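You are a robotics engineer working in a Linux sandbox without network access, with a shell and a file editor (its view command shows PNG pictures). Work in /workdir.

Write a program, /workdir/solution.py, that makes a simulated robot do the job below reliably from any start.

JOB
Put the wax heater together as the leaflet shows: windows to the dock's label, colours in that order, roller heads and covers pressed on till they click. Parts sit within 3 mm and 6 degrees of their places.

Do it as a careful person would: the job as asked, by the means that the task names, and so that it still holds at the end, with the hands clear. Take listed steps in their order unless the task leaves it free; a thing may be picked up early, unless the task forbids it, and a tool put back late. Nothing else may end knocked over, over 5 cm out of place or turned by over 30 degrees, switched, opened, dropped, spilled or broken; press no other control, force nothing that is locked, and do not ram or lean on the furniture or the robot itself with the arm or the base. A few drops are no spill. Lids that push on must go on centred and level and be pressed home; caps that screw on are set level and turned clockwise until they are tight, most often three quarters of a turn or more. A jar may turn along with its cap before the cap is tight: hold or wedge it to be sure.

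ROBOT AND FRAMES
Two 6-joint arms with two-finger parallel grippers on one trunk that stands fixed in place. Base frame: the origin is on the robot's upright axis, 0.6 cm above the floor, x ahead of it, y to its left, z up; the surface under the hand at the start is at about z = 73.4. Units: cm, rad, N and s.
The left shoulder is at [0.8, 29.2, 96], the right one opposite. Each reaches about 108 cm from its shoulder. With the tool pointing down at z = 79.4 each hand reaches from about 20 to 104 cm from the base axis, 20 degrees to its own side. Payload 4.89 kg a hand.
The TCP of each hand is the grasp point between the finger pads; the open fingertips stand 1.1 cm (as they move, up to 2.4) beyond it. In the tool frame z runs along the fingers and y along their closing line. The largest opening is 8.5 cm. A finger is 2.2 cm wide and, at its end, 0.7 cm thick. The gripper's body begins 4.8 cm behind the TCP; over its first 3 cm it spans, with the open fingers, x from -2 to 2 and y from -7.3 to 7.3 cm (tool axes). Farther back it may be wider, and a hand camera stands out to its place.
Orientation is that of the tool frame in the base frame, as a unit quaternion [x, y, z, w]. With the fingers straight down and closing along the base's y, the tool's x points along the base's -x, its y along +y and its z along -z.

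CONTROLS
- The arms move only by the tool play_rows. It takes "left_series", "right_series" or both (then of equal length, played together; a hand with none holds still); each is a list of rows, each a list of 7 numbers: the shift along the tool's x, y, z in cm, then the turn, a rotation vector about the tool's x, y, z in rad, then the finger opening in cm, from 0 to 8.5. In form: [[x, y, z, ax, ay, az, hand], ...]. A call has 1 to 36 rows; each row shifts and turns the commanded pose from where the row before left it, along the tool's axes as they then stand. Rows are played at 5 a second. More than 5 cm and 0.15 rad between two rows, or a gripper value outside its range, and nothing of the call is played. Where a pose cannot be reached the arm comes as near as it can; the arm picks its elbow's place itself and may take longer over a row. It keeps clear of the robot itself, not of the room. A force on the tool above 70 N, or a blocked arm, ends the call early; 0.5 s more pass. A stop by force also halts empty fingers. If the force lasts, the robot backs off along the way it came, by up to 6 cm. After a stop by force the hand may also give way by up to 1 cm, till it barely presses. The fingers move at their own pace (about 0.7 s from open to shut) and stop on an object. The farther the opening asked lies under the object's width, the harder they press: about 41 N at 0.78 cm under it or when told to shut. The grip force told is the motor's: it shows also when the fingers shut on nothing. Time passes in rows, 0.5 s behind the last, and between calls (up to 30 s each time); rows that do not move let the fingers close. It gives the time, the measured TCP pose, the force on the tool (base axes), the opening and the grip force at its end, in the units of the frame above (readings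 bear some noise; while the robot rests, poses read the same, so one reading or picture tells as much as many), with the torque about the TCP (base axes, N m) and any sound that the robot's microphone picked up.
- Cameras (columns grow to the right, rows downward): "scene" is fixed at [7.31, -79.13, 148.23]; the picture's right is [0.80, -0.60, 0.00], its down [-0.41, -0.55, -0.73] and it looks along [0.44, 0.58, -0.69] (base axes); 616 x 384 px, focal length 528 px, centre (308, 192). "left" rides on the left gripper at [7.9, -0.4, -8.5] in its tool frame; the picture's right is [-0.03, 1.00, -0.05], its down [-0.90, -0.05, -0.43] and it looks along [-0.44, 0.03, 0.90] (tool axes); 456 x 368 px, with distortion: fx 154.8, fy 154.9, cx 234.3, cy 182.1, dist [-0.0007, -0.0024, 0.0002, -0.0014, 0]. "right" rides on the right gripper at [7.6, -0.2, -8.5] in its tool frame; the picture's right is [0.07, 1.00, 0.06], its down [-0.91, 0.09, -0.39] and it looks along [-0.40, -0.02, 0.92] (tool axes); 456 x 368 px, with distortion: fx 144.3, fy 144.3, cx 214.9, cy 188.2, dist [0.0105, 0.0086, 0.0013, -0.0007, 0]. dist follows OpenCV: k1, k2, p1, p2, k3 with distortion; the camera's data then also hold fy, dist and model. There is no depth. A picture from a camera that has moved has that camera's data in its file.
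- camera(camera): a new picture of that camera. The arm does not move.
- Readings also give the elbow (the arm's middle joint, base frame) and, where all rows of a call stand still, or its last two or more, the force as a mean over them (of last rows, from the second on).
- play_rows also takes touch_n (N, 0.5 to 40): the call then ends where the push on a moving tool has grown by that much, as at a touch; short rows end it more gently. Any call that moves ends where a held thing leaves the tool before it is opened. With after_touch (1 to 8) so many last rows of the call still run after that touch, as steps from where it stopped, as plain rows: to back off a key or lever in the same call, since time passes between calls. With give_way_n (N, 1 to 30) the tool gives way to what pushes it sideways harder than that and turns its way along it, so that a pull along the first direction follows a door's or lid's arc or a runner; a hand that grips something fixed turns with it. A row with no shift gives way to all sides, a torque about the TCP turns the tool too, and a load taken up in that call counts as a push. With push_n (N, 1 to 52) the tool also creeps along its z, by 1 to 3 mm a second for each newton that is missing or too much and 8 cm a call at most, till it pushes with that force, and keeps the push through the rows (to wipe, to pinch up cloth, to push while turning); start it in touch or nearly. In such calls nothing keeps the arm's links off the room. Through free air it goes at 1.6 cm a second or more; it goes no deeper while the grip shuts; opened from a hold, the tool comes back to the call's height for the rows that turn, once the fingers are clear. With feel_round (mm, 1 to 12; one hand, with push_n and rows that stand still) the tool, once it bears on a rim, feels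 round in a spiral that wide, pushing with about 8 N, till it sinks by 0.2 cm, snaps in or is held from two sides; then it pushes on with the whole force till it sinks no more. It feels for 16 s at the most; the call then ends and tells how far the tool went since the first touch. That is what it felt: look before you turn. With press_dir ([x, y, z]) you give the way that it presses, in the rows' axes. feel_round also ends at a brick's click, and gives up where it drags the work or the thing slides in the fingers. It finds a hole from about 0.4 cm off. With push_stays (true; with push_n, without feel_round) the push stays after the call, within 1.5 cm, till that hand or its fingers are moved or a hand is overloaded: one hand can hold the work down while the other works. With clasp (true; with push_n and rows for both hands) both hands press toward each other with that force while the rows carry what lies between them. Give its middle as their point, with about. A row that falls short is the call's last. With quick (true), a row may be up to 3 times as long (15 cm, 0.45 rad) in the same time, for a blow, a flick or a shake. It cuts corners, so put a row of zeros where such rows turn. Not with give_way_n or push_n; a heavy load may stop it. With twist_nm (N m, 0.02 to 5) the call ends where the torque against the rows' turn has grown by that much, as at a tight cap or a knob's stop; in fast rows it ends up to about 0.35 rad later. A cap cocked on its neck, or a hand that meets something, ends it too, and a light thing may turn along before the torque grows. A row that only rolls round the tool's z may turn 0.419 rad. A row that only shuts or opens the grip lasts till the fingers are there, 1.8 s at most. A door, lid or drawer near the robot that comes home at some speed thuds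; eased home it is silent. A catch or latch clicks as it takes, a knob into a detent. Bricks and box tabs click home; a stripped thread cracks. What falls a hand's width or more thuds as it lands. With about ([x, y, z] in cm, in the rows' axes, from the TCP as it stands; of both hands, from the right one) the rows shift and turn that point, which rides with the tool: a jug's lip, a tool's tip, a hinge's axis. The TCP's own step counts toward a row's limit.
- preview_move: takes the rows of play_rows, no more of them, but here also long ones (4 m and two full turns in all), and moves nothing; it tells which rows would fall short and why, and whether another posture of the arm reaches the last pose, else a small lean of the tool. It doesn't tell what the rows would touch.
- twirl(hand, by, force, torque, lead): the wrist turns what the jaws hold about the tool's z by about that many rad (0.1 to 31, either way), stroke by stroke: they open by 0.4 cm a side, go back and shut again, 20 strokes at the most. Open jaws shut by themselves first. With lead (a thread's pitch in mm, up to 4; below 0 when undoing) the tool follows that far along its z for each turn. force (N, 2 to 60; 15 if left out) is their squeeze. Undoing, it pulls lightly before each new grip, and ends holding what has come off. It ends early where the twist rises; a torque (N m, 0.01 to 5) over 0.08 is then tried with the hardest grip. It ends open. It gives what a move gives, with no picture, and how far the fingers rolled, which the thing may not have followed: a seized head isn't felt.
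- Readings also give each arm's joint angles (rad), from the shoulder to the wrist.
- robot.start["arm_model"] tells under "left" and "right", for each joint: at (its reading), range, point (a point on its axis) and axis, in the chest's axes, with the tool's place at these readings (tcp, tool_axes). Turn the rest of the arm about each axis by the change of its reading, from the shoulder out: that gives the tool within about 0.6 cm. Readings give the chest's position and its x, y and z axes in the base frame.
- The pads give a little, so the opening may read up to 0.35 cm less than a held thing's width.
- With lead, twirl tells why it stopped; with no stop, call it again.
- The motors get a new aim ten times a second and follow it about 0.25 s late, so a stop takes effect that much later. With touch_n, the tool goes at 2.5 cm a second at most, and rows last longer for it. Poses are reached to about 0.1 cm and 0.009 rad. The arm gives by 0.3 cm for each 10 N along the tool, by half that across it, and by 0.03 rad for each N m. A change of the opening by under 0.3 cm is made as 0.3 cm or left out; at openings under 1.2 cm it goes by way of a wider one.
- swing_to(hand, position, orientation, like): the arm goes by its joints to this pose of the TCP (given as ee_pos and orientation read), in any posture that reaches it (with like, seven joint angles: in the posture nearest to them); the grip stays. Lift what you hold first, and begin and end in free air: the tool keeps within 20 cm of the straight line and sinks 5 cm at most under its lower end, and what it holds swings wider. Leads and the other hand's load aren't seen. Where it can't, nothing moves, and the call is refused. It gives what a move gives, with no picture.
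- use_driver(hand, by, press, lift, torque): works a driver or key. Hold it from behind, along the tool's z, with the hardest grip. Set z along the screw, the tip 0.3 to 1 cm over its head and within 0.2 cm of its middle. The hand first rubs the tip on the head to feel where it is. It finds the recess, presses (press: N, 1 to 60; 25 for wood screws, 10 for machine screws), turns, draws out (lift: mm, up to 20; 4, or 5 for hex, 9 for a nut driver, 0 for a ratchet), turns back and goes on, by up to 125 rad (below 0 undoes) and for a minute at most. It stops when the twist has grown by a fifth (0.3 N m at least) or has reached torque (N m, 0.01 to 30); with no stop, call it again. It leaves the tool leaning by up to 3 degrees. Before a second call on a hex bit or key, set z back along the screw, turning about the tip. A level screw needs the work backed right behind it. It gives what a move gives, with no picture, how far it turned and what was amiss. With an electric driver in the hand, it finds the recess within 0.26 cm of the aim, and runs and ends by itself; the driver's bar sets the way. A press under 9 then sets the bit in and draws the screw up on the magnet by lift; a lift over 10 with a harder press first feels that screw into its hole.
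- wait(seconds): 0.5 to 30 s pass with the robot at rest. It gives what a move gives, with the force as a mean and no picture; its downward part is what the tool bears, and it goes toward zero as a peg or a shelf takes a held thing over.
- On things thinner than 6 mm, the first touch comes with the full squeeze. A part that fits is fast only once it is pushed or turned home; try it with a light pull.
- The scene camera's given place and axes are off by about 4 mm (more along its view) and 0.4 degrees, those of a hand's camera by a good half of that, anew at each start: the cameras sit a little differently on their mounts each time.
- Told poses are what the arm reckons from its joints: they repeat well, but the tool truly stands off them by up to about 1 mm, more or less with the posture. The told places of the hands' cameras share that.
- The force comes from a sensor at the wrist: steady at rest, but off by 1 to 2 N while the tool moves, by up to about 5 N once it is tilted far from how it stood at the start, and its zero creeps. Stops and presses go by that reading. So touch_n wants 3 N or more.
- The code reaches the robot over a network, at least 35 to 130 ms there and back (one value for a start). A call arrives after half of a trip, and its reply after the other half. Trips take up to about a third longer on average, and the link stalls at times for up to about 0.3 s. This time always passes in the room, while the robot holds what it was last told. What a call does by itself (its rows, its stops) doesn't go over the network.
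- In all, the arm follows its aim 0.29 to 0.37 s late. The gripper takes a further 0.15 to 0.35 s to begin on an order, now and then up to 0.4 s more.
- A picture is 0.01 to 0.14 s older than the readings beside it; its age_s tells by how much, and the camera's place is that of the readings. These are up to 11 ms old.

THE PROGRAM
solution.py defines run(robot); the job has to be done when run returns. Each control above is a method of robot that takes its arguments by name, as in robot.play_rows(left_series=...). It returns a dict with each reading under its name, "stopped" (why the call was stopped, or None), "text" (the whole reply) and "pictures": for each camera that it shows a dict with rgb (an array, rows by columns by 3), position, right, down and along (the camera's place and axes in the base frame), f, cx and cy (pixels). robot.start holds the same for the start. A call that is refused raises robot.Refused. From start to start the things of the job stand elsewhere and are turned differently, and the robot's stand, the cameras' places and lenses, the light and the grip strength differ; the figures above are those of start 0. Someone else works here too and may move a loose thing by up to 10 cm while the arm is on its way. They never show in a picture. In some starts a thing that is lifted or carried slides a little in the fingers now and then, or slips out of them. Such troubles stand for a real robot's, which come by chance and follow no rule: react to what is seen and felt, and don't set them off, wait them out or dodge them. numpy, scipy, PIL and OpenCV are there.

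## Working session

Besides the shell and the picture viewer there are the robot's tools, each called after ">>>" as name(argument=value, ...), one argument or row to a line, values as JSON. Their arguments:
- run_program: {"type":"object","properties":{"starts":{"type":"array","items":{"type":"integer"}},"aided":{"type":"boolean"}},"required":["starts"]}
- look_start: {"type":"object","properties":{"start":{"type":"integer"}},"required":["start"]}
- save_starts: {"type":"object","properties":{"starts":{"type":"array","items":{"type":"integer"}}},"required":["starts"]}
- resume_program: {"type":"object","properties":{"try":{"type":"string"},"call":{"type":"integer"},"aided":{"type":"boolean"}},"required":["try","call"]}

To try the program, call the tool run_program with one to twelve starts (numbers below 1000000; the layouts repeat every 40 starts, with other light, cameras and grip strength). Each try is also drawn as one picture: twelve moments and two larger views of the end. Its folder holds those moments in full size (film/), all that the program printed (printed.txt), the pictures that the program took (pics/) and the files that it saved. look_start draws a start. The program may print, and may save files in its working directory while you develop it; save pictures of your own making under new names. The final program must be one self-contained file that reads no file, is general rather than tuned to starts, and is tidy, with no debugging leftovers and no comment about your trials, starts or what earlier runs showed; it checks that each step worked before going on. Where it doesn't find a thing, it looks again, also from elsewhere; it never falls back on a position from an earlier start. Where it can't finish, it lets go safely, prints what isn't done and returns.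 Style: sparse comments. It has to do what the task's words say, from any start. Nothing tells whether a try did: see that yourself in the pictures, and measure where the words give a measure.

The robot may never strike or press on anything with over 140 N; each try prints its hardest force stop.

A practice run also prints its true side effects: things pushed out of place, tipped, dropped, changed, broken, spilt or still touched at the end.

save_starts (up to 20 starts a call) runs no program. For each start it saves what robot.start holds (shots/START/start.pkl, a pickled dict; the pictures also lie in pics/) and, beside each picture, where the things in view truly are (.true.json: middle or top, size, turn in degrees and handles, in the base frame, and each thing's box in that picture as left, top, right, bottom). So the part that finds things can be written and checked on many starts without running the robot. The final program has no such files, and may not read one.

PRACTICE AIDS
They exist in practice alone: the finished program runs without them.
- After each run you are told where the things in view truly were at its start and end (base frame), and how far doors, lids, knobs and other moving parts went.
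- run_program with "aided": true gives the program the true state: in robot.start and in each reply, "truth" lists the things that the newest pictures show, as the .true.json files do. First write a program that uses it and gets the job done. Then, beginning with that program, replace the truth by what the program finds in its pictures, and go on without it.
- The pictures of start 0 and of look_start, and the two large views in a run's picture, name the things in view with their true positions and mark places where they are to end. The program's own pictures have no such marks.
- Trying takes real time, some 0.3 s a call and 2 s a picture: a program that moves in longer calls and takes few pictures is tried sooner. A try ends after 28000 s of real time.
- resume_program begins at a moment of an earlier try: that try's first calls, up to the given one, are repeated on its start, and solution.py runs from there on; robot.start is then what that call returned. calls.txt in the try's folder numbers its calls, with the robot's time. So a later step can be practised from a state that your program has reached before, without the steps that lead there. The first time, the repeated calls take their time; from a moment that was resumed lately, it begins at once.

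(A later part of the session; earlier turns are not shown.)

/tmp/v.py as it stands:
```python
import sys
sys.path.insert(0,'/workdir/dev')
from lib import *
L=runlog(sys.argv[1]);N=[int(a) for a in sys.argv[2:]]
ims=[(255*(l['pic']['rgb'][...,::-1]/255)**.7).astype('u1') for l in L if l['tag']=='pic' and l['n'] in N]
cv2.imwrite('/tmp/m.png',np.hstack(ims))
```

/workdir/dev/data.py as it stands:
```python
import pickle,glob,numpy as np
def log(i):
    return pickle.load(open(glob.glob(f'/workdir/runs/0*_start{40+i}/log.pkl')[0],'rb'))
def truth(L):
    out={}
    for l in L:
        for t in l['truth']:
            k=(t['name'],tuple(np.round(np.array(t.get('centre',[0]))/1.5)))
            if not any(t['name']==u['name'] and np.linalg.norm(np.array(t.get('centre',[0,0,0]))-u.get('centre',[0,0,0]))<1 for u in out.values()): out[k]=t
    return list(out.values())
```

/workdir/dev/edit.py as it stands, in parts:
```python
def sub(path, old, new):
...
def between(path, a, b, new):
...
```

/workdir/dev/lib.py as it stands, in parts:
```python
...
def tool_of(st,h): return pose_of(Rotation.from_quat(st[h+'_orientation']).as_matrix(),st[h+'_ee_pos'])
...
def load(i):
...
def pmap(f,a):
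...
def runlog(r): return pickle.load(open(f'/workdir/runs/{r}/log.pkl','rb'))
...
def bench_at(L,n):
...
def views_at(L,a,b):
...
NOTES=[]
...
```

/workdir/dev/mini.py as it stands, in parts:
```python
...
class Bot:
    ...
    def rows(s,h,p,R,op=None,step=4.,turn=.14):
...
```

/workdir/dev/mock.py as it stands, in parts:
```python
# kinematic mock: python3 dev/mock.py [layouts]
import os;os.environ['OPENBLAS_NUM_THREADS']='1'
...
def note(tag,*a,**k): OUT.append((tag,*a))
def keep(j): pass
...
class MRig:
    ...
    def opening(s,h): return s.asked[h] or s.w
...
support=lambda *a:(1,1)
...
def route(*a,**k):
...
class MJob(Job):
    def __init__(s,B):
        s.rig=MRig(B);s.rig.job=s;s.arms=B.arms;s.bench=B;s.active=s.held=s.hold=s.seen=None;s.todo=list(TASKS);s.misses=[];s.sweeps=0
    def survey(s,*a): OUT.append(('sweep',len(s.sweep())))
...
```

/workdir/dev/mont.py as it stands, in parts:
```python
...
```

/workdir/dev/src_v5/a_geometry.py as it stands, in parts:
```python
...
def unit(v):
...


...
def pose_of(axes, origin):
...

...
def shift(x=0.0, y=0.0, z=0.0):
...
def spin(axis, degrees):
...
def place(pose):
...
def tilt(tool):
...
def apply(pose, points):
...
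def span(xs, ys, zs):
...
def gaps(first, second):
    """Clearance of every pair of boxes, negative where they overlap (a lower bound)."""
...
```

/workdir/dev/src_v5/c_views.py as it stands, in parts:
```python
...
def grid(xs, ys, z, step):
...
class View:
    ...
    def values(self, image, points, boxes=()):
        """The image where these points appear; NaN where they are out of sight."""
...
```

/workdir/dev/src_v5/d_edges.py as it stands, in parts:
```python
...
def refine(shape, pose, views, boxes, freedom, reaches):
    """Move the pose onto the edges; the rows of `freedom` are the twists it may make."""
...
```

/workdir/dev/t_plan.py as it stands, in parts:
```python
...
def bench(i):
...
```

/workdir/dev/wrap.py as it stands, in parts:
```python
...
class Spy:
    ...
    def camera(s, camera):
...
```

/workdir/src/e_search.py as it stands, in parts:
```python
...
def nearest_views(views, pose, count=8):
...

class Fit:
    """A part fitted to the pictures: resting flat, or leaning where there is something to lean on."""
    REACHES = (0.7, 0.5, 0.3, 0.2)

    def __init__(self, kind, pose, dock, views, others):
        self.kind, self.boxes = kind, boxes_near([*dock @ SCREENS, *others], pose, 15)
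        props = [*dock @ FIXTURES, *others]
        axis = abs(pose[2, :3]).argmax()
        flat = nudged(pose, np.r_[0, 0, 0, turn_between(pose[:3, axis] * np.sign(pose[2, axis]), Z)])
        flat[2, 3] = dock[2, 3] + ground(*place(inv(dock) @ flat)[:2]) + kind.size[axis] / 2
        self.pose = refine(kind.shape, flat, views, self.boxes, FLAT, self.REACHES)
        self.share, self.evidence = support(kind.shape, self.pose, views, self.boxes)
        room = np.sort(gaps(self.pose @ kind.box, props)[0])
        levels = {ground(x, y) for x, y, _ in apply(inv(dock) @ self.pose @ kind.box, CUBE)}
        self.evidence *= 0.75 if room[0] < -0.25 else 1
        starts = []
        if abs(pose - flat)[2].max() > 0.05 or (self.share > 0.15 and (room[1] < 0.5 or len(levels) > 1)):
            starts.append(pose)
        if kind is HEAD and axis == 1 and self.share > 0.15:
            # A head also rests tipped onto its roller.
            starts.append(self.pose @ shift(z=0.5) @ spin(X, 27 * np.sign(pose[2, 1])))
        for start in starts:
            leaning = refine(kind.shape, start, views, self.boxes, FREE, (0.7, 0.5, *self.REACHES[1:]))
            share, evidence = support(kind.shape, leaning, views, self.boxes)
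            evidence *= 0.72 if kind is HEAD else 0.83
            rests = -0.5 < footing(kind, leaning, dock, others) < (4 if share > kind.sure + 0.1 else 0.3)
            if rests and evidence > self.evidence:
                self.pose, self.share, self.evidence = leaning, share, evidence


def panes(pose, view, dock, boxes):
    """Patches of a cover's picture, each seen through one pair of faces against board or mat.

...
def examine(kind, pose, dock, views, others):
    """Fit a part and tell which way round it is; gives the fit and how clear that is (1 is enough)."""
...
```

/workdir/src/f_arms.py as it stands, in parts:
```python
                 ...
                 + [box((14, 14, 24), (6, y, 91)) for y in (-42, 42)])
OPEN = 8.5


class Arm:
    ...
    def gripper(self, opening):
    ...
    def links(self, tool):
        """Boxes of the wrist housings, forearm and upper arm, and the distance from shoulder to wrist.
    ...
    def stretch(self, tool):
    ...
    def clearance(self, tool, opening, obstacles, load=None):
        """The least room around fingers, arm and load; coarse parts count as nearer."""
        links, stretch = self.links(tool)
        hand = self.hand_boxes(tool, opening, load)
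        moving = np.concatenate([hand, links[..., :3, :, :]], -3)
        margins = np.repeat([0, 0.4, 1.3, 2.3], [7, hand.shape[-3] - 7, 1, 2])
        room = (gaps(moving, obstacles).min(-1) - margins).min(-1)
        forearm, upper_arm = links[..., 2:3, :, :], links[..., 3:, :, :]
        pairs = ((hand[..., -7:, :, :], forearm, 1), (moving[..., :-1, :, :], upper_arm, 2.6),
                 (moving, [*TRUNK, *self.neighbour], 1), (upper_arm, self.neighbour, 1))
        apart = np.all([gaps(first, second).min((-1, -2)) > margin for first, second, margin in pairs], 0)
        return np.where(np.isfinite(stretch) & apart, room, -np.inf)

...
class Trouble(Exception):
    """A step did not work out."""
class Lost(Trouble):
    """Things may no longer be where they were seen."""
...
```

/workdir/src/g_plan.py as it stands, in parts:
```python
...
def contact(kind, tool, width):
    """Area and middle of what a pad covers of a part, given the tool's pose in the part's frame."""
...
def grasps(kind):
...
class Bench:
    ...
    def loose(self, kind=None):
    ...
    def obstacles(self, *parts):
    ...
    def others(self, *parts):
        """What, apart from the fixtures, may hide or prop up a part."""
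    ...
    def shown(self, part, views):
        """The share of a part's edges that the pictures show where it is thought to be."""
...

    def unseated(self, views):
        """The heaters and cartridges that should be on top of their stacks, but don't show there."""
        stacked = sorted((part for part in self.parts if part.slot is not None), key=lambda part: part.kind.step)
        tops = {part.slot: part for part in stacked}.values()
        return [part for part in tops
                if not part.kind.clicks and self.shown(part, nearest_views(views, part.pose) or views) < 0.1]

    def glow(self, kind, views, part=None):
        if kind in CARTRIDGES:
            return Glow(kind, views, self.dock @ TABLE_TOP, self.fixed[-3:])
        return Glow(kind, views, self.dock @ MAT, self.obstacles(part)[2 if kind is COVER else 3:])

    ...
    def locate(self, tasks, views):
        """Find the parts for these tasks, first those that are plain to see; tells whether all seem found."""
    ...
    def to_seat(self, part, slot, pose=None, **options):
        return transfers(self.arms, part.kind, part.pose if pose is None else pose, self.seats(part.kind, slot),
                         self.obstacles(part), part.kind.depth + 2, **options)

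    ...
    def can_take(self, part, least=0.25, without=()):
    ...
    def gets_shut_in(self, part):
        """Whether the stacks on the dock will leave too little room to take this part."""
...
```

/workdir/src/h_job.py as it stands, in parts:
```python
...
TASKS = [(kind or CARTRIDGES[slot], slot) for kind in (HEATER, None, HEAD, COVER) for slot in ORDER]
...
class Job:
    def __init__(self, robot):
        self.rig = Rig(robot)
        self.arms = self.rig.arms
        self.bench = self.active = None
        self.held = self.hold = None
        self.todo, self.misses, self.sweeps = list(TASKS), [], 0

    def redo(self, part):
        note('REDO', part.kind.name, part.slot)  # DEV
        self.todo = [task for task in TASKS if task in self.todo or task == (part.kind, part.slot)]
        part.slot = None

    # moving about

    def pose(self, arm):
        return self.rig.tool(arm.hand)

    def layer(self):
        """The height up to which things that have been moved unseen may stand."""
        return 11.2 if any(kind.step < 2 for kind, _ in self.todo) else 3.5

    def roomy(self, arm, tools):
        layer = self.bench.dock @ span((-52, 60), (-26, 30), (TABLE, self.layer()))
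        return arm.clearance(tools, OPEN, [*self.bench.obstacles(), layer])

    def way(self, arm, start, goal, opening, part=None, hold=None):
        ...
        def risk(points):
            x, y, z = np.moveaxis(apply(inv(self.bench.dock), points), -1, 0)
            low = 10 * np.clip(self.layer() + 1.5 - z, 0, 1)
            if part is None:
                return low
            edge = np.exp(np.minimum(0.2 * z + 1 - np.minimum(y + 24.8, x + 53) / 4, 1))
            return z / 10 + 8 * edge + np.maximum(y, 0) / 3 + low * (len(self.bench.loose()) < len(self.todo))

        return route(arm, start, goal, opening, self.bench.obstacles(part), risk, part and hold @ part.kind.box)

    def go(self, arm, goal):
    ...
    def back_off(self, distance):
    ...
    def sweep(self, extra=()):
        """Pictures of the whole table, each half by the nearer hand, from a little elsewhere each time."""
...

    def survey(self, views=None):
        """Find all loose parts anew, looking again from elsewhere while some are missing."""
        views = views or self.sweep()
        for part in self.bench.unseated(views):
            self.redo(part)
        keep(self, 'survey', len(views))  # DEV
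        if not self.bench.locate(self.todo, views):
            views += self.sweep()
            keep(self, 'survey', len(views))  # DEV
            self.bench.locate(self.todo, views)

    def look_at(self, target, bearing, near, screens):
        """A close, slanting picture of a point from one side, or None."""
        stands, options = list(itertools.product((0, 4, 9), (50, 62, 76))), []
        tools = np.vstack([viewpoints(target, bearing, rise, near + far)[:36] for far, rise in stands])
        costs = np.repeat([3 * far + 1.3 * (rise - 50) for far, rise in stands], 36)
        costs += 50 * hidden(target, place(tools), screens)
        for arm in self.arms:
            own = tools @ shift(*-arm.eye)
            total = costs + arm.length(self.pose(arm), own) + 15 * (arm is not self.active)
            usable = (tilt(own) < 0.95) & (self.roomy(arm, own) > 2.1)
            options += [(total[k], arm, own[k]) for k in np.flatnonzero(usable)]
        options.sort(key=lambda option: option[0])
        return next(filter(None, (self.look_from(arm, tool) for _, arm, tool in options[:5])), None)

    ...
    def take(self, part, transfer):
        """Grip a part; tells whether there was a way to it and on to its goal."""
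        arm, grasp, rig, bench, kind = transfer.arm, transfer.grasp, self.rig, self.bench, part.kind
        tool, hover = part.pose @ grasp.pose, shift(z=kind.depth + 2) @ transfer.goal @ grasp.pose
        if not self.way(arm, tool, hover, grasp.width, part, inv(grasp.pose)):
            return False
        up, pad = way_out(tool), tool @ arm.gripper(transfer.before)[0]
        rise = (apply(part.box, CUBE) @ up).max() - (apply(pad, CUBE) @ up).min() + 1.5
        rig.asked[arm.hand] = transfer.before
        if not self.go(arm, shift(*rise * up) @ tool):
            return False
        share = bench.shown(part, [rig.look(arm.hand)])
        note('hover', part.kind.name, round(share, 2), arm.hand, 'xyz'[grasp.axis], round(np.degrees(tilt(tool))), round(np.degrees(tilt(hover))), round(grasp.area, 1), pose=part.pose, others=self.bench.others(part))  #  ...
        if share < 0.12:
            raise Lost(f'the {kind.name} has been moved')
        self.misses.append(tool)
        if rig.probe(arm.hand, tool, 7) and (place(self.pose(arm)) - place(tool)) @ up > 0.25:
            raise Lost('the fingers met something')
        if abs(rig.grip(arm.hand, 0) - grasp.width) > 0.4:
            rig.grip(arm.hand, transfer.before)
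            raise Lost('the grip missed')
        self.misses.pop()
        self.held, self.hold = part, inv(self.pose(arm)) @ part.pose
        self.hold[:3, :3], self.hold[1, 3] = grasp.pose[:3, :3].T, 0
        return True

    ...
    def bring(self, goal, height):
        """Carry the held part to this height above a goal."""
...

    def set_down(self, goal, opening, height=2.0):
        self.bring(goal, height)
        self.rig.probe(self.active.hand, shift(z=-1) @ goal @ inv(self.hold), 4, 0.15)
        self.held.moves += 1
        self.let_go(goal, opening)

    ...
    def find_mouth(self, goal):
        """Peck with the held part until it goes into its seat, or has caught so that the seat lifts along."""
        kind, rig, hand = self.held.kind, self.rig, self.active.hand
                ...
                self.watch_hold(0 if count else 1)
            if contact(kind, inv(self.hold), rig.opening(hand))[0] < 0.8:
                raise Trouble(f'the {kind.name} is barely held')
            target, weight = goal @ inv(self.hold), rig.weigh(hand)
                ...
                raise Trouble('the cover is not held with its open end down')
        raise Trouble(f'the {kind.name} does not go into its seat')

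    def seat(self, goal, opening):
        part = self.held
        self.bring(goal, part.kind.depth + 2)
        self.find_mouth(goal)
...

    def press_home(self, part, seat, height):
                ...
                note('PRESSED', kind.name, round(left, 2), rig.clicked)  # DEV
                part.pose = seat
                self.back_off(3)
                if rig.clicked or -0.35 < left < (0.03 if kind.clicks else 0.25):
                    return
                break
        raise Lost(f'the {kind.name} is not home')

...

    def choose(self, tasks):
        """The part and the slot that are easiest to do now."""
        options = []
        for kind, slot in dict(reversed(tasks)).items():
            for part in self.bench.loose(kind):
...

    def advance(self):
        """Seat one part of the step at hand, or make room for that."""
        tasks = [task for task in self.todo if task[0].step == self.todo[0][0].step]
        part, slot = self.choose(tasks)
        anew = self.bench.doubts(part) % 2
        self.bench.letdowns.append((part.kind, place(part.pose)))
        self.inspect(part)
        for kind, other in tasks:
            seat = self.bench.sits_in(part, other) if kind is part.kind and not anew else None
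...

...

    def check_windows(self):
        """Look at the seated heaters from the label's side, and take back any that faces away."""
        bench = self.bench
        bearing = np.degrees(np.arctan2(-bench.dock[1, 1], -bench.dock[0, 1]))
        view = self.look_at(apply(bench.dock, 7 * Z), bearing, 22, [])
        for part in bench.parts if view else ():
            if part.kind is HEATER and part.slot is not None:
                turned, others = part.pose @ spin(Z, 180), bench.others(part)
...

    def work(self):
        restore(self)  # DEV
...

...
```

View /tmp/m.png

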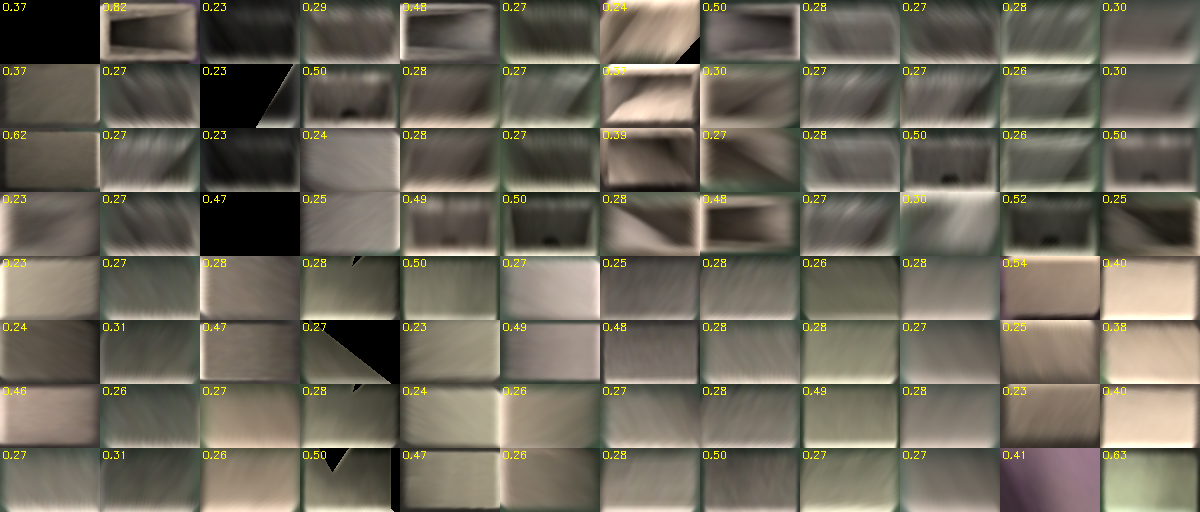

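```bash
cd /workdir; cat > /tmp/t9.py <<'E'
exec(open('/workdir/dev/lib.py').read())
D=pickle.load(open('/workdir/data/mouth2.pkl','rb'))
def feats(pose,v,boxes):
    eye=apply(inv(pose),v.eye);c=unit(eye-5.3*Z)[2]
    if c<.15: return None
    g=np.log(v.rgb.mean(2)+8);t=np.linspace(-.6,.6,7)[:,None];S=[]
    for n,a in((X,Y),(-X,Y),(Y,X),(-Y,X)):
        h=HEATER.size/2;line=(n+t*a+Z)*h
        if eye@n>abs(n)@h: continue
        P=np.array([v.values(g,apply(pose,line-k*n),boxes) for k in(.1,.2,.3,.6,.75)]).mean(1)
        S.append(P[:3].max()-P[3:].min())
    G=grid((-2.2,2.21),(-1.1,1.11),5.3,.2).reshape(-1,3);I=v.values(g,apply(pose,G),boxes)
    if np.isnan(I).any(): return None
    res=I-G@np.linalg.lstsq(G,I)[0]
    return c,np.nanmean(S),np.nanmax(S),res.std(),np.median(I)-np.log(v.camera.board.mean()+8)
A={1:[],-1:[]};rows=[]
for d in D:
    F={s:[f for v in d['V'] if (f:=feats(d['pose']@spin(Y,90-90*s),v,d['boxes']))] for s in(1,-1)}
    if abs(d['pose'][2,2])>.7: A[2]=A.get(2,[])+F[1];continue
    if d['ok'] is not None:
        for s in F:A[s]+=F[s]
    m={s:np.mean(F[s],0) if F[s] else np.full(5,np.nan) for s in F};rows.append((d['r'],d['n'],d['ok'],d['m'],m[1][1:],m[-1][1:]))
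for s in A: print(s,len(A[s]));print(np.nanpercentile(A[s],[0,5,25,50,75,95,100],axis=0).T[1:])
for r in rows:
    if not r[4][0]-r[5][0]>.08: print(*r)
print(len(rows))
E
python3 /tmp/t9.py
```

```text
1 83
[[-0.15 -0.12 -0.03  0.01  0.11  0.26  0.43]
 [-0.04 -0.02  0.08  0.16  0.29  0.62  0.83]
 [ 0.02  0.03  0.09  0.13  0.15  0.25  0.33]
 [-0.81 -0.37 -0.16  0.01  0.14  0.38  0.44]]
-1 99
[[-0.2  -0.13 -0.08 -0.05 -0.03 -0.    0.03]
 [-0.16 -0.1  -0.04 -0.01  0.02  0.06  0.33]
 [ 0.01  0.01  0.02  0.02  0.03  0.07  0.16]
 [-0.11  0.05  0.19  0.29  0.42  0.64  0.71]]
2 312
[[ 0.21  0.28  0.36  0.47  0.59  0.72  0.94]
 [ 0.23  0.31  0.42  0.57  0.73  0.89  1.01]
 [ 0.07  0.11  0.16  0.2   0.23  0.29  0.35]
 [-0.39 -0.16 -0.    0.13  0.27  0.43  0.58]]
016_start15 276 None 0.91 [nan nan nan nan] [-0.05 -0.01  0.02  0.22]
016_start15 284 False 0.49 [-0.04  0.03  0.03  0.18] [nan nan nan nan]
016_start15 305 None 0.57 [-0.03  0.06  0.1   0.04] [-0.04  0.02  0.02  0.38]
017_start20 195 None 0.71 [ 0.3   0.53  0.23 -0.01] [nan nan nan nan]
017_start20 203 True 0.48 [ 0.33  0.56  0.26 -0.04] [nan nan nan nan]
017_start20 244 None 0.82 [0.01 0.19 0.27 0.19] [-0.06 -0.03  0.02  0.55]
017_start20 263 None 0.8 [0.   0.18 0.27 0.29] [-0.07 -0.04  0.02  0.52]
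017_start20 281 None 0.97 [0.01 0.18 0.27 0.23] [-0.07 -0.04  0.02  0.52]
017_start20 290 None 0.85 [0.   0.19 0.27 0.23] [-0.06 -0.03  0.02  0.53]
017_start26 154 True 0.18 [-0.03  0.12  0.12 -0.05] [-0.06  0.    0.02  0.21]
017_start26 205 False 0.09 [ 0.11  0.43  0.13 -0.81] [nan nan nan nan]
017_start26 215 False 0.26 [ 0.11  0.42  0.13 -0.81] [nan nan nan nan]
017_start26 234 False 0.28 [-0.14 -0.01  0.11  0.05] [-0.05 -0.01  0.03 -0.04]
017_start26 242 True 0.04 [-0.05  0.1   0.12 -0.02] [-0.04 -0.01  0.03 -0.05]
017_start26 287 None 1.09 [-0.04  0.15  0.12  0.22] [-0.09 -0.02  0.02  0.37]
017_start26 295 False 0.76 [-0.06  0.01  0.02  0.31] [-0.04  0.24  0.12  0.37]
017_start4 208 True 0.27 [0.   0.07 0.08 0.07] [-0.06 -0.04  0.03  0.14]
017_start4 216 True 0.27 [-0.01  0.07  0.07  0.07] [-0.05 -0.03  0.03  0.14]
017_start4 276 None 0.74 [nan nan nan nan] [-0.1  -0.05  0.02  0.55]
017_start7 253 True 1.23 [ 0.11  0.24  0.19 -0.15] [nan nan nan nan]
017_start9 169 True 2.49 [nan nan nan nan] [-0.04  0.03  0.05  0.2 ]
017_start9 212 True 1.82 [-0.09  0.1   0.15  0.16] [nan nan nan nan]
019_start24 115 None 0.72 [0.01 0.17 0.16 0.21] [-0.06  0.01  0.02  0.7 ]
021_start20 121 None 0.55 [0.02 0.2  0.26 0.18] [-0.06 -0.03  0.02  0.41]
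021_start20 185 None 0.75 [0.   0.19 0.26 0.14] [-0.07 -0.03  0.02  0.52]
021_start20 315 None 0.63 [0.01 0.2  0.27 0.14] [-0.06 -0.03  0.03  0.46]
021_start26 124 True 0.46 [ 0.02  0.16  0.14 -0.34] [-0.03  0.02  0.02  0.16]
021_start26 132 True 0.26 [ 0.02  0.16  0.14 -0.34] [-0.02  0.03  0.02  0.17]
021_start26 149 True 0.02 [-0.06  0.09  0.11  0.08] [-0.11 -0.06  0.03  0.36]
021_start26 181 True 0.21 [-0.01  0.15  0.13 -0.02] [-0.07 -0.02  0.02  0.25]
021_start39 125 True 2.33 [-0.01  0.11  0.13  0.44] [-0.06 -0.02  0.03  0.38]
021_start39 142 True 1.51 [-0.08  0.03  0.11  0.38] [nan nan nan nan]
021_start4 125 True 0.43 [-0.04  0.02  0.08  0.14] [-0.06 -0.04  0.02  0.32]
021_start4 133 True 0.43 [-0.05  0.02  0.08  0.14] [-0.03 -0.    0.02  0.35]
021_start4 150 True 0.38 [-0.02  0.16  0.13  0.12] [-0.05 -0.01  0.02  0.44]
027_start103 497 True 2.36 [nan nan nan nan] [-0.03 -0.01  0.01  0.62]
027_start103 963 True 3.28 [nan nan nan nan] [0.   0.01 0.1  0.39]
027_start103 1031 True 3.39 [nan nan nan nan] [0.01 0.02 0.13 0.42]
027_start138 149 True 0.68 [nan nan nan nan] [-0.08 -0.04  0.02  0.66]
027_start84 134 True 0.33 [-0.1  -0.02  0.05  0.16] [-0.09 -0.05  0.02  0.25]
027_start84 142 True 0.38 [-0.1  -0.01  0.05  0.16] [-0.07 -0.03  0.02  0.25]
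83
```

```bash
cd /workdir; cat > /tmp/e.py <<'E'
exec(open('/workdir/dev/edit.py').read())
sub('src/e_search.py','''class Fit:
''','''def hollowness(pose, views, boxes):
    """From -1 to 1, how much the top of a heater in this pose looks open. A closed end is evenly lit."""
    spots = grid((-2.2, 2.3), (-1.1, 1.2), HEATER.size[2] / 2, 0.2).reshape(-1, 3)
    total, weights = 0, 0.005
    for view in views:
        facing = unit(apply(inv(pose), view.eye) - spots.mean(0))[2]
        tone = view.values(view.map(tones), apply(pose, spots), boxes).mean(1)
        if facing > 0.15 and np.isfinite(tone).all():
            uneven = (tone - spots @ np.linalg.lstsq(spots, tone, rcond=None)[0]).std()
            total += facing ** 2 * np.log(np.clip(uneven / 0.045, 1 / np.e, np.e))
            weights += facing ** 2
    return total / weights


class Fit:
''')
sub('src/e_search.py','''                self.pose, self.share, self.evidence = leaning, share, evidence
''','''                self.pose, self.share, self.evidence = leaning, share, evidence
        if kind is HEATER and self.share > 0.25:
            top, foot = (hollowness(self.pose @ flip, views, self.boxes) for flip in kind.flips[:2])
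            self.evidence *= 1 + 0.06 * (top - foot)
''')
E
python3 /tmp/e.py; cat > /tmp/t9.py <<'E'
import os;os.environ['OPENBLAS_NUM_THREADS']='1'
exec(open('/workdir/dev/lib.py').read())
D=pickle.load(open('/workdir/data/mouth2.pkl','rb'))
def one(i):
    d=D[i];f,m=examine(HEATER,d['pose'],d['dock'],d['V'],d['boxes'][4:]);h=[round(float(hollowness(d['pose']@x,d['V'],d['boxes'])),2) for x in HEATER.flips[:2]]
    for v in d['V']: v.maps={}
    return round(float(m*np.sign(f.pose[:3,2]@d['pose'][:3,2])),2),float(d['m']),h,d['r'],d['n'],len(d['V']),str(d['ok']),int(abs(d['pose'][2,:3]).argmax())
R=sorted(pmap(one,range(len(D))))
for r in R[:22]: print(*r)
print(sorted((round(r[2][0]-r[2][1],2),r[3],r[4]) for r in R)[:12])
E
python3 /tmp/t9.py
```

```text
-1.39 0.76 [-0.59, 0.96] 017_start26 295 8 False 0
-0.93 0.49 [-0.42, 0.0] 016_start15 284 8 False 0
0.47 0.47 [1.0, 0.0] 019_start24 57 4 True 2
0.62 0.38 [0.91, -0.45] 019_start24 123 8 True 0
0.8 0.26 [0.91, 0.0] 017_start26 215 8 False 1
0.96 0.09 [0.91, 0.0] 017_start26 205 4 False 1
1.0 0.72 [0.77, -0.78] 019_start24 115 4 None 0
1.1 0.5 [0.94, -0.66] 016_start15 313 8 True 0
1.1 0.58 [0.98, -0.47] 017_start4 284 8 True 0
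1.15 0.27 [0.48, -0.31] 017_start4 216 8 True 1
1.15 0.27 [0.49, -0.31] 017_start4 208 4 True 1
1.17 0.28 [0.89, -0.4] 017_start26 234 4 False 1
1.19 0.78 [0.99, -0.51] 021_start20 191 6 None 0
1.21 0.21 [0.93, -0.39] 017_start26 162 8 True 1
1.23 0.02 [0.79, -0.27] 021_start26 149 4 True 1
1.24 0.03 [0.92, -0.15] 021_start26 157 8 True 1
1.24 0.74 [0.99, -0.42] 019_start27 112 8 True 0
1.27 0.04 [0.95, -0.48] 017_start26 242 8 True 1
1.27 0.14 [0.92, -0.38] 021_start26 189 8 True 1
1.27 0.26 [0.92, -0.69] 021_start26 132 8 True 1
1.29 0.43 [0.57, -0.8] 021_start4 133 8 True 1
1.34 0.9 [0.98, -0.62] 024_start100 129 6 None 0
[(-1.55, '017_start26', 295), (-0.9, '027_start103', 1031), (-0.65, '027_start103', 963), (-0.42, '016_start15', 284), (-0.15, '017_start9', 169), (0.6, '017_start4', 276), (0.61, '016_start15', 276), (0.64, '021_start39', 142), (0.79, '017_start4', 216), (0.8, '017_start4', 208), (0.85, '025_start93', 82), (0.86, '017_start7', 201)]
```

```bash
cd /workdir; awk '$1>=295 && $1<=312' runs/017_start26/notes.txt | cut -c1-130|head -6; awk '$1>=284 && $1<=300' runs/016_start15/notes.txt | cut -c1-130|head -6; echo; grep -E "^[0-9]+ ([A-Z]|inspect cover|hover cover)" runs/027_start138/notes.txt | cut -c1-120 | head -20; cat > /tmp/t10.py <<'E'
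exec(open('/workdir/dev/lib.py').read())
L=runlog('027_start138')
for n in (50,564,700):
    B=bench_at(L,n);p=min(B.loose(COVER),key=lambda p:norm(place(p.pose)[:2]-(84.2,-7.7)))
    print(n,(inv(B.dock)@p.pose)[:3].T.ravel(),B.gets_shut_in(p),B.can_take(p),B.can_take(p,-.1))
    P=p.pose
    for k in range(4):
        p.pose=P@spin(Y,90*k);print('  ',(inv(B.dock)@p.pose)[:3,2],B.gets_shut_in(p),B.can_take(p),next(B.to_seat(p,2),None) is not None)
for l in L:
    if l['tag']=='inspect' and l['a'][0]=='cover': print(l['n'],(inv(B.dock)@l['pose'])[:3,2:].T.ravel(),l['a'][3])
E
python3 /tmp/t10.py
```

```text
295 inspect heater 8 0.82 0.76 | true-est [-0.04  0.07 -0.01] yaw -45.3 tilt 90/90
295 MOVE heater 0.25
297 hover heater 0.8 left y 0 0 8.4 | true-est [-0.04  0.07 -0.01] yaw -45.3 tilt 90/90
300 gripped heater 3.4 0.82 0.1 | true-est [-0.04 -0.03  0.09] yaw -45.6 tilt 90/90
302 carried heater 3.4 0.86 0.2 | true-est [ 0.02 -0.   -0.  ] yaw -57.9 tilt 90/90
306 released heater | true-est [ 0.11  0.02 -0.01] yaw -46.4 tilt 90/90
284 inspect heater 8 0.82 0.49 | true-est [ 0.05 -0.06 -0.09] yaw -0.2 tilt 99/100
284 MOVE heater 0.25
286 hover heater 0.64 right y 10 0 7.5 | true-est [ 0.05 -0.06 -0.09] yaw -0.2 tilt 99/100
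289 gripped heater 3.41 0.78 0.4 | true-est [ 0.04  0.05 -0.09] yaw -0.8 tilt 99/100
291 carried heater 3.41 0.84 0.1 | true-est [ 0.02  0.06 -0.07] yaw -15.6 tilt 90/90
295 released heater | true-est [0.13 0.1  0.02] yaw 53.4 tilt 90/90

111 TROUBLE stopped in row 15 (right hand): the held thing left the tool; the commanded pose is now the measured one
159 MOVE heater 0.25
249 MOVE green cartridge 0.25
289 PRESSED green cartridge -0.13 False
334 MOVE roller head 0.25
379 MOVE roller head 0.25
425 inspect cover 4 0.59 1.89 | true-est [ 0.06 -0.01 -0.03] yaw -0.3 tilt 90/90
425 MOVE cover 0.25
427 hover cover 0.47 right z 7 7 6.0 | true-est [ 0.06 -0.01 -0.03] yaw -0.3 tilt 90/90
442 inspect cover 4 0.5 2.58 | true-est [ 0.05  0.03 -0.03] yaw -0.1 tilt 90/90
444 hover cover 0.44 right x 37 53 4.4 | true-est [ 0.05  0.03 -0.03] yaw -0.1 tilt 90/90
468 inspect cover 4 0.54 2.66 | true-est [-0.02  0.05 -0.03] yaw -0.1 tilt 90/90
470 hover cover 0.4 right x 45 45 5.8 | true-est [-0.02  0.05 -0.03] yaw -0.1 tilt 90/90
473 HEARD ['heard: thud']
473 TROUBLE stopped in row 18 (right hand): the held thing left the tool; the commanded pose is now the measured one
533 inspect cover 4 0.59 3.24
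535 hover cover 0.44 right x 15 75 5.9
558 inspect cover 3 0.39 0.03
564 inspect cover 6 0.42 0.1
564 TROUBLE there is no room to take the cover
50 [ 0.24  0.97 -0.    0.    0.    1.    0.97 -0.24 -0.   14.32  7.55  1.7 ] False True True
   [ 0.97 -0.24 -0.  ] False True False
   [ 0.24  0.97 -0.  ] True True False
   [-0.97  0.24  0.  ] False True False
   [-0.24 -0.97  0.  ] True True True
564 [-0.   -0.   -1.   -0.04  1.   -0.    1.    0.04 -0.   11.29 18.41  1.6 ] False False False
   [ 1.    0.04 -0.  ] False False False
   [-0. -0. -1.] False False False
   [-1.   -0.04  0.  ] False False False
   [0. 0. 1.] False False False
700 [ 0.99 -0.04  0.11  0.04  1.   -0.03 -0.11  0.03  0.99  8.05 -0.01 19.58] False True True
   [-0.11  0.03  0.99] False True True
   [ 0.99 -0.04  0.11] False True True
   [ 0.11 -0.03 -0.99] False True False
   [-0.99  0.04 -0.11] False True True
425 [ 0.24  0.97 -0.   14.27  7.61  1.7 ] 1.89
442 [  0.99  -0.16  -0.     7.37 -17.26   1.7 ] 2.58
468 [  0.97   0.24  -0.    14.97 -14.62   1.7 ] 2.66
533 [ -0.7    0.71  -0.    -5.93 -14.05   1.7 ] 3.24
558 [ 1.    0.08 -0.   11.23 18.31  1.6 ] 0.03
564 [-0.   -0.   -1.   11.2  18.34  1.6 ] 0.1
629 [-0.   -0.   -1.   11.29 18.34  1.6 ] 0.34
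635 [-0.   -0.   -1.   11.23 18.37  1.6 ] 0.71
696 [-0.   -0.   -1.    9.83  2.79  2.8 ] 0.07
759 [1.   0.   0.04 7.43 3.   3.71] 0.0
767 [-0.87  0.09  0.49  6.08  4.16 15.19] 0.18
827 [  1.     0.01  -0.03 -36.07 -27.04  -1.73] 0.0
889 [0.   0.   1.   7.97 2.57 2.8 ] 0.0
897 [0.   0.   1.   5.57 2.58 2.8 ] 0.0
960 [-0.   -0.   -1.   11.24 18.35  1.6 ] 0.41
966 [-0.   -0.   -1.   11.21 18.36  1.6 ] 0.66
1031 [-0.   -0.   -1.   11.27 18.34  1.6 ] 0.31
1037 [-0.   -0.   -1.   11.21 18.37  1.6 ] 0.56
```

```bash
cd /workdir; python3 dev/where.py 027_start138 cover 465 1041; python3 dev/trace.py 027_start138 472 474 | cut -c1-150; grep -E "found cover" runs/027_start138/notes.txt | cut -c1-100 | sed -n 7,14p; cat > /tmp/t6.py <<'E'
exec(open('/workdir/dev/lib.py').read())
L=runlog('027_start138');dock=[l for l in L if l['tag']=='dock'][0]['dock']
R={l['n']:l for l in L if l['tag']=='rows'}
T=tool_of(R[472]['state'],'right')
for r in R[473]['args']['right_series']:
    T=T@pose_of(Rotation.from_rotvec(r[3:6]).as_matrix(),r[:3]);P=inv(dock)@T;print(place(P).round(0),end=' ')
print([(l['n'],len(l['truth'])) for l in L if l['tag']=='pic' and 465<l['n']<566])
E
python3 /tmp/t6.py
```

```text
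466 dust cover [  -5.9  -14.     1.7 -135.2   90. ]
466 dust cover [ -0.1   0.1  14.6 179.8   0. ]
466 dust cover [ 14.9 -14.6   1.7 103.8  90. ]
472 r 1 {} p [ 16.6  -14.18   2.7 ] z [-0.683, -0.173, -0.709] y [-0.248, 0.969, 0.002] F [0.84 1.84 3.5 ] M [-0.15 -0.17  0.11] 5.6 1072.3 
473 r 30 {} p [15.44  2.44 22.18] z [-0.083, 0.419, -0.904] y [-0.695, 0.626, 0.354] F [-0.81  0.77 -0.  ] M [-0.15 -0.08 -0.04] 0.0 1076.6 stopped in
474 r 8 {} p [15.45  2.44 22.19] z [-0.088, 0.419, -0.904] y [-0.695, 0.624, 0.357] F [-0.8   0.05 -0.5 ] M [-0.03 -0.09 -0.05] 0.0 1078.8 
500 found cover 0.56
500 found cover 0.26 0.3 0.35
525 found cover 0.58
525 found cover 0.26 0.3 0.39
591 found cover 0.53 0.3 0.53
617 found cover 0.25 0.3 0.23
663 found cover 0.44 0.3 0.44
688 found cover 0.32 0.3 0.32
[ 17. -14.   3.] [ 17. -14.   5.] [ 17. -14.   5.] [ 17. -14.   6.] [ 19. -12.   7.] [ 21. -10.   9.] [23. -8. 12.] [26. -6. 14.] [28. -4. 16.] [30. -2. 18.] [32. -0. 19.] [33.  0. 20.] [31.  0. 20.] [29.  1. 21.] [24.  1. 21.] [20.  2. 22.] [16.  2. 22.] [11.  3. 23.] [ 7.  3. 23.] [ 3.  4. 24.] [-2.  5. 24.] [-5.  5. 25.] [-6.  5. 25.] [-6.  5. 25.] [-6.  4. 25.] [-7.  2. 24.] [-7.  0. 24.] [-7. -1. 24.] [-8. -1. 23.] [-8. -1. 23.] [(466, 14), (468, 14), (470, 14), (477, 0), (479, 0), (481, 0), (483, 0), (485, 0), (487, 0), (490, 0), (492, 0), (494, 0), (496, 0), (498, 0), (500, 0), (502, 0), (504, 0), (506, 0), (508, 0), (510, 0), (512, 0), (515, 0), (517, 0), (519, 0), (521, 0), (523, 0), (525, 0), (527, 0), (529, 0), (531, 0), (533, 0), (535, 0), (539, 0), (548, 0), (553, 0), (556, 0), (558, 0), (560, 0), (562, 0), (564, 0)]
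```

View /workdir/runs/027_start138/film.png

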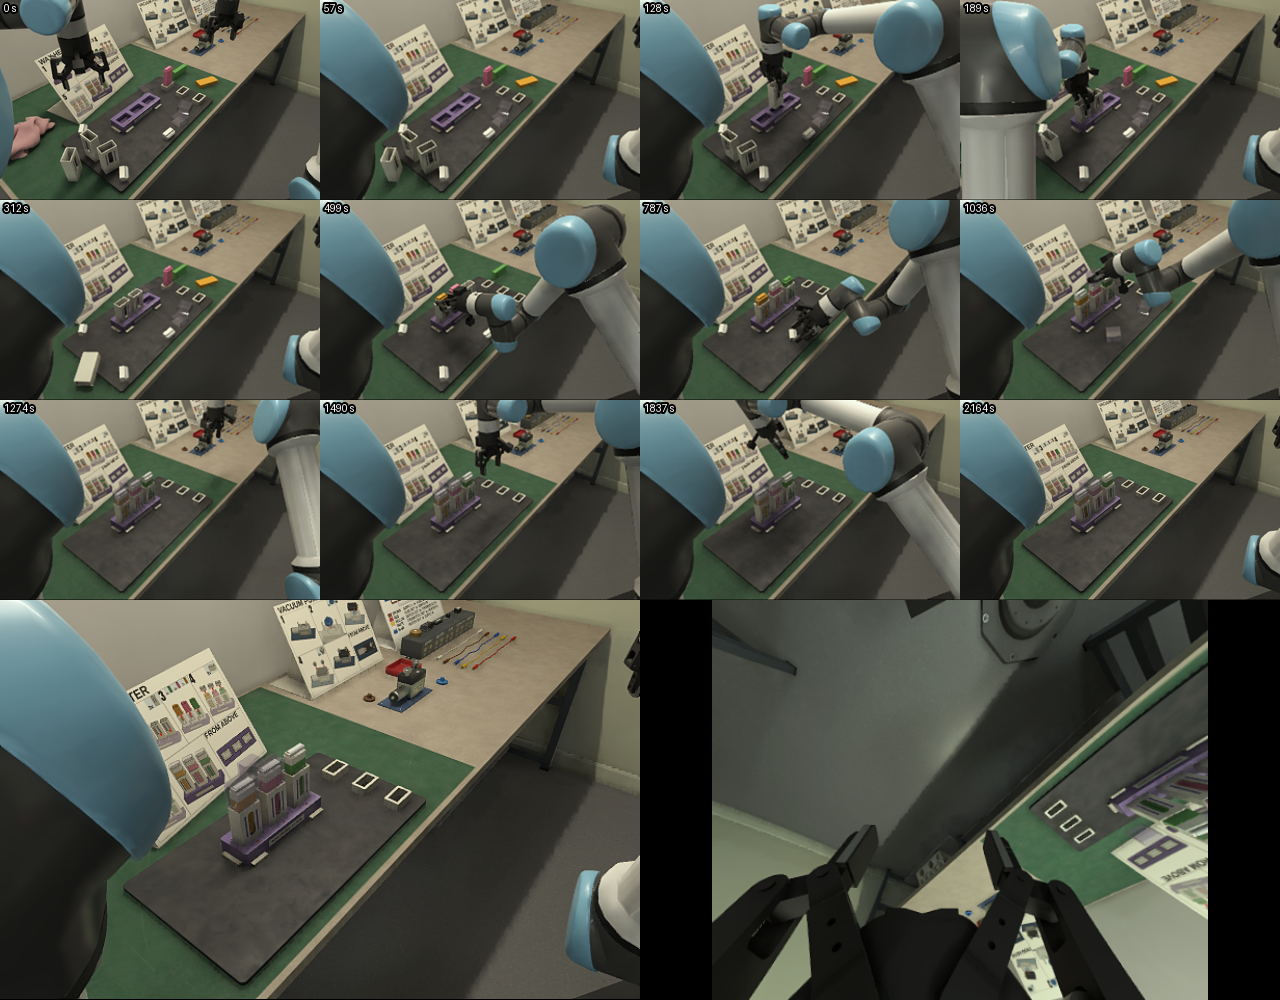

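```bash
cd /workdir; python3 /tmp/v.py 027_start138 556 558 562; cat > /tmp/t10.py <<'E'
exec(open('/workdir/dev/lib.py').read())
L=runlog('027_start138');B=bench_at(L,564);p=B.loose()[0];O=B.obstacles(p)
print(place(p.pose),gaps(p.box,O[21:22]),(inv(B.dock)@O[21])[:3])
R=[]
for g in grasps(COVER):
    T=p.pose@g.pose
    if tilt(T)<1.13 and p.pose[2,:3]@g.centre>-.3:
        for A in B.arms:
            c=A.clearance(T,g.width+.9,O);c2=A.clearance(T,g.width+.9,np.delete(O,21,0))
            if np.isfinite(c):
                G=gaps(np.array([*T@A.gripper(g.width+.9),*A.links(T)[0]]),O);i,j=np.unravel_index(G.argmin(),G.shape)
                R.append((round(float(c),2),round(float(c2),2),A.hand,g.axis,round(np.degrees(tilt(T))),round(float(A.stretch(T))),int(i),int(j),round(float(g.area),1)))
print(len(R));[print(r) for r in sorted(R)[-6:]]
E
python3 /tmp/t10.py
```

```text
[91.55  0.72 77.23] [[19.74]] [[ 2.8   0.   -0.   -7.58]
 [-0.    1.7  -0.    0.04]
 [ 0.   -0.    5.3   6.55]]
229
(-1.9, -1.9, 'right', 2, 15, 78, 14, 18, 6.8)
(-1.68, -1.68, 'right', 2, 15, 78, 14, 18, 5.9)
(-1.68, -1.68, 'right', 2, 15, 78, 16, 30, 6.8)
(-1.45, -1.45, 'right', 2, 15, 78, 14, 18, 5.0)
(-1.29, -1.29, 'right', 2, 15, 78, 16, 30, 5.9)
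(-0.9, -0.9, 'right', 2, 15, 78, 16, 30, 5.0)
```

View /tmp/m.png

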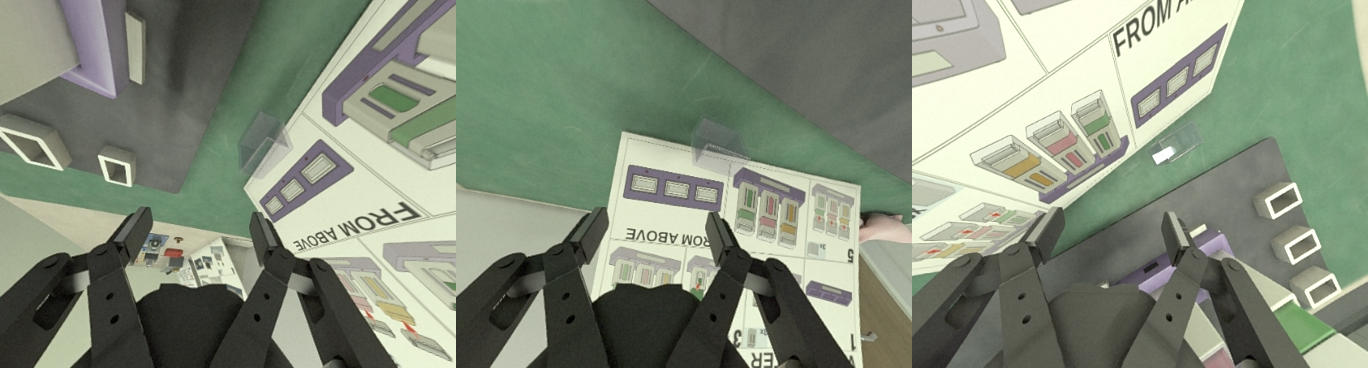

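```bash
cd /workdir; cat > /tmp/e.py <<'E'
exec(open('/workdir/dev/edit.py').read())
J='src/h_job.py';G='src/g_plan.py';A='src/f_arms.py'
sub(A,'''        room = (gaps(moving, obstacles).min(-1) - margins).min(-1)
''','''        gap = gaps(moving, obstacles).min(-1)
        room = np.maximum(gap - margins, np.minimum(gap - margins / 2, -0.05)).min(-1)
''')
sub(A,'''OPEN = 8.5
''','''OPEN = 8.5
HOVER = 3.5
''')
sub(G,'part.kind.depth + 2, **options','part.kind.depth + HOVER, **options')
sub(J,'shift(z=kind.depth + 2) @ transfer.goal','shift(z=kind.depth + HOVER) @ transfer.goal')
sub(J,'self.bring(goal, part.kind.depth + 2)','self.bring(goal, part.kind.depth + HOVER)')
sub(J,'def set_down(self, goal, opening, height=2.0):','def set_down(self, goal, opening, height=HOVER):')
sub(J,'''            if contact(kind, inv(self.hold), rig.opening(hand))[0] < 0.8:
''','''            width = abs(self.hold[1, :3]) @ kind.size
            if rig.opening(hand) < width - 0.5 or contact(kind, inv(self.hold), width)[0] < 0.8:
''')
sub(J,"raise Trouble(f'the {kind.name} does not go into its seat')","raise Lost(f'the {kind.name} does not go into its seat')")
sub(J,'''                part.pose = seat
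                self.back_off(3)
                if rig.clicked or -0.35 < left < (0.03 if kind.clicks else 0.25):
                    return
''','''                part.pose = shift(z=max(left, 0)) @ seat
                self.back_off(3)
                if rig.clicked or -0.35 < left < (0.03 if kind.clicks else 0.25):
                    part.pose = seat
                    return
''')
sub(J,'''        self.todo, self.misses, self.sweeps = list(TASKS), [], 0
''','''        self.todo, self.misses, self.sweeps, self.searching = list(TASKS), [], 0, False

    def tasks(self):
        """What is left of the step at hand."""
        return [task for task in self.todo if task[0].step == self.todo[0][0].step]
''')
sub(J,'''        tasks = [task for task in self.todo if task[0].step == self.todo[0][0].step]
        part, slot = self.choose(tasks)
''','''        part, slot = self.choose()
''')
sub(J,'for kind, other in tasks:','for kind, other in self.tasks():')
sub(J,'def choose(self, tasks):','def choose(self):')
sub(J,'dict(reversed(tasks))','dict(reversed(self.tasks()))')
sub(J,'''    def roomy(self, arm, tools):
''','''    def towers(self):
        """The space above the open seats, as long as a part that is not accounted for may stand there."""
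        return [self.bench.dock @ shift(SLOTS[slot], 0, kind.mouth) @ span((-4.5, 4.5), (-2.5, 2.5), (0, kind.size[2]))
                for kind, slot in self.tasks() if self.searching]

    def roomy(self, arm, tools):
''')
sub(J,'[*self.bench.obstacles(), layer])','[*self.bench.obstacles(), *self.towers(), layer])')
sub(J,'''low * (len(self.bench.loose()) < len(self.todo))

        return route(arm, start, goal, opening, self.bench.obstacles(part), risk, part and hold @ part.kind.box)
''','''low * self.searching

        obstacles = np.array([*self.bench.obstacles(part), *([] if part else self.towers())])
        return route(arm, start, goal, opening, obstacles, risk, part and hold @ part.kind.box)
''')
between(J,'    def survey(self','    def look_at','''    def survey(self, views=None):
        """Find all loose parts anew, looking again from elsewhere while some are missing."""
        self.searching = True
        views = views or self.sweep()
        self.check_stacks(views)
        keep(self, 'survey', len(views))  # DEV
        if not self.bench.locate(self.todo, views):
            views += self.sweep()
            keep(self, 'survey', len(views))  # DEV
            self.bench.locate(self.todo, views)
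        self.searching = len(self.bench.loose()) < len(self.todo)

    def check_stacks(self, views):
        """Put the tasks back for which these pictures show no part in its seat, or one the wrong way round."""
        for part in self.bench.tops():
            pose = self.bench.out_of_seat(part, nearest_views(views, part.pose))
            if pose is not None:
                note('REDO', part.kind.name, part.slot)  # DEV
                self.todo = [task for task in TASKS if task in self.todo or task == (part.kind, part.slot)]
                part.pose, part.slot = pose, None

''')
between(J,'    def redo(self','    # moving about','')
between(J,'    def check_windows(self','    def work(self','''    def check_windows(self):
        """Look at the seated heaters from the label's side."""
        dock = self.bench.dock
        view = self.look_at(apply(dock, 7 * Z), np.degrees(np.arctan2(-dock[1, 1], -dock[0, 1])), 22, [])
        self.check_stacks([view] if view else self.sweep())

''')
between(G,'    def unseated(self','    def glow(self','''    def tops(self):
        """The heaters and cartridges that nothing has been put on yet."""
        stacked = sorted((part for part in self.parts if part.slot is not None), key=lambda part: part.kind.step)
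        return [part for part in {part.slot: part for part in stacked}.values() if not part.kind.clicks]

    def out_of_seat(self, part, views):
        """Where to look for a part that the pictures don't show as it was seated, or None."""
        if not views:
            return None
        if part.kind is HEATER:
            right, *turned = (Fit(HEATER, part.pose @ flip, self.dock, views, self.others(part))
                              for flip in HEATER.flips)
            wrong = max(turned, key=lambda fit: fit.evidence)
            note('window', round(right.share, 2), round(right.evidence, 1), round(wrong.share, 2), round(wrong.evidence, 1))  # DEV
            if wrong.share > HEATER.sure and wrong.evidence > 1.1 * right.evidence:
                return wrong.pose
        return part.pose if self.shown(part, views) < part.kind.sure - 0.3 else None

''')
sub('dev/mock.py','s.misses=[]','s.misses=[];s.searching=False')
E
python3 /tmp/e.py; python3 dev/build.py final; python3 dev/lint.py; cat > dev/t_stacks.py <<'E'
import os;os.environ['OPENBLAS_NUM_THREADS']='1'
exec(open('/workdir/dev/lib.py').read())
def one(r):
    L=pickle.load(open(r,'rb'));out=[];r=r[14:-8];done=set()
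    for i,l in enumerate(L):
        if l['tag'] in('window','survey') and (l['tag'],l['n']) not in done and len(done)<5:
            done.add((l['tag'],l['n']));B=bench_at(L,l['n']);P=[p for p in L[:i] if p['tag']=='pic'][-(l['a'][1] if l['tag']=='survey' else 1):];V=views_at(L,P[0]['n'],P[-1]['n'])
            if l['tag']=='survey':
                sc=[p.box for p in B.parts if p.slot is not None];N=nearest_views(V,B.dock)
                D=refine(DOCK,B.dock,N,sc,FREE,(1,.7,.5,.3,.2));out.append(('dock',round(float(support(DOCK,B.dock,N,sc)[0]),2),round(float(abs(apply(D@DOCK_BODY,CUBE)-apply(B.dock@DOCK_BODY,CUBE)).max()),2),r,l['n']))
            for p in B.tops():
                NOTES.clear();o=B.out_of_seat(p,nearest_views(V,p.pose))
                if NOTES: a=NOTES[0][0];out.append(('win',round(float(a[2]/a[4]),2),l['tag'],r,l['n']))
                if o is not None: out.append(('redo',p.kind.name,p.slot,r,l['n']))
    return out
R=sum(pmap(one,sorted(glob.glob('/workdir/runs/019*/log.pkl')+glob.glob('/workdir/runs/02[01457]*/log.pkl'))),[])
for t in('dock','win','redo'): a=sorted(r[1:] for r in R if r[0]==t);print(t,len(a),a[:8],a[len(a)//2])
print(sorted(r[2:] for r in R if r[0]=='dock')[-6:])
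E
python3 dev/t_stacks.py
```

```text
1936 lines
attrs never read set()
undefined run {'trouble'}
undefined play {'refusal'}
undefined work {'trouble'}
False False
dock 116 [(0.34, 0.73, '027_start103', 277), (0.38, 0.75, '027_start103', 303), (0.41, 0.96, '024_start80', 240), (0.42, 0.08, '020_start32', 648), (0.43, 0.7, '019_start17', 258), (0.44, 0.74, '019_start27', 289), (0.44, 0.77, '024_start82', 197), (0.44, 1.0, '021_start39', 272)] (0.74, 0.03, '024_start86', 97)
win 197 [(0.69, 'window', '027_start84', 208), (0.7, 'survey', '027_start84', 529), (0.85, 'survey', '027_start84', 554), (0.92, 'survey', '021_start7', 246), (0.95, 'survey', '021_start20', 218), (0.95, 'survey', '027_start97', 278), (0.98, 'survey', '019_start19', 245), (0.98, 'survey', '021_start20', 218)] (1.39, 'window', '024_start82', 131)
redo 6 [('green cartridge', 2, '025_start98', 305), ('green cartridge', 2, '025_start98', 477), ('heater', 0, '027_start103', 303), ('heater', 2, '027_start84', 208), ('heater', 2, '027_start84', 529), ('heater', 2, '027_start84', 554)] ('heater', 2, '027_start84', 208)
[(0.9, '021_start20', 155), (0.91, '027_start103', 136), (0.94, '021_start20', 284), (0.96, '024_start80', 240), (0.99, '025_start92', 279), (1.0, '021_start39', 272)]
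```

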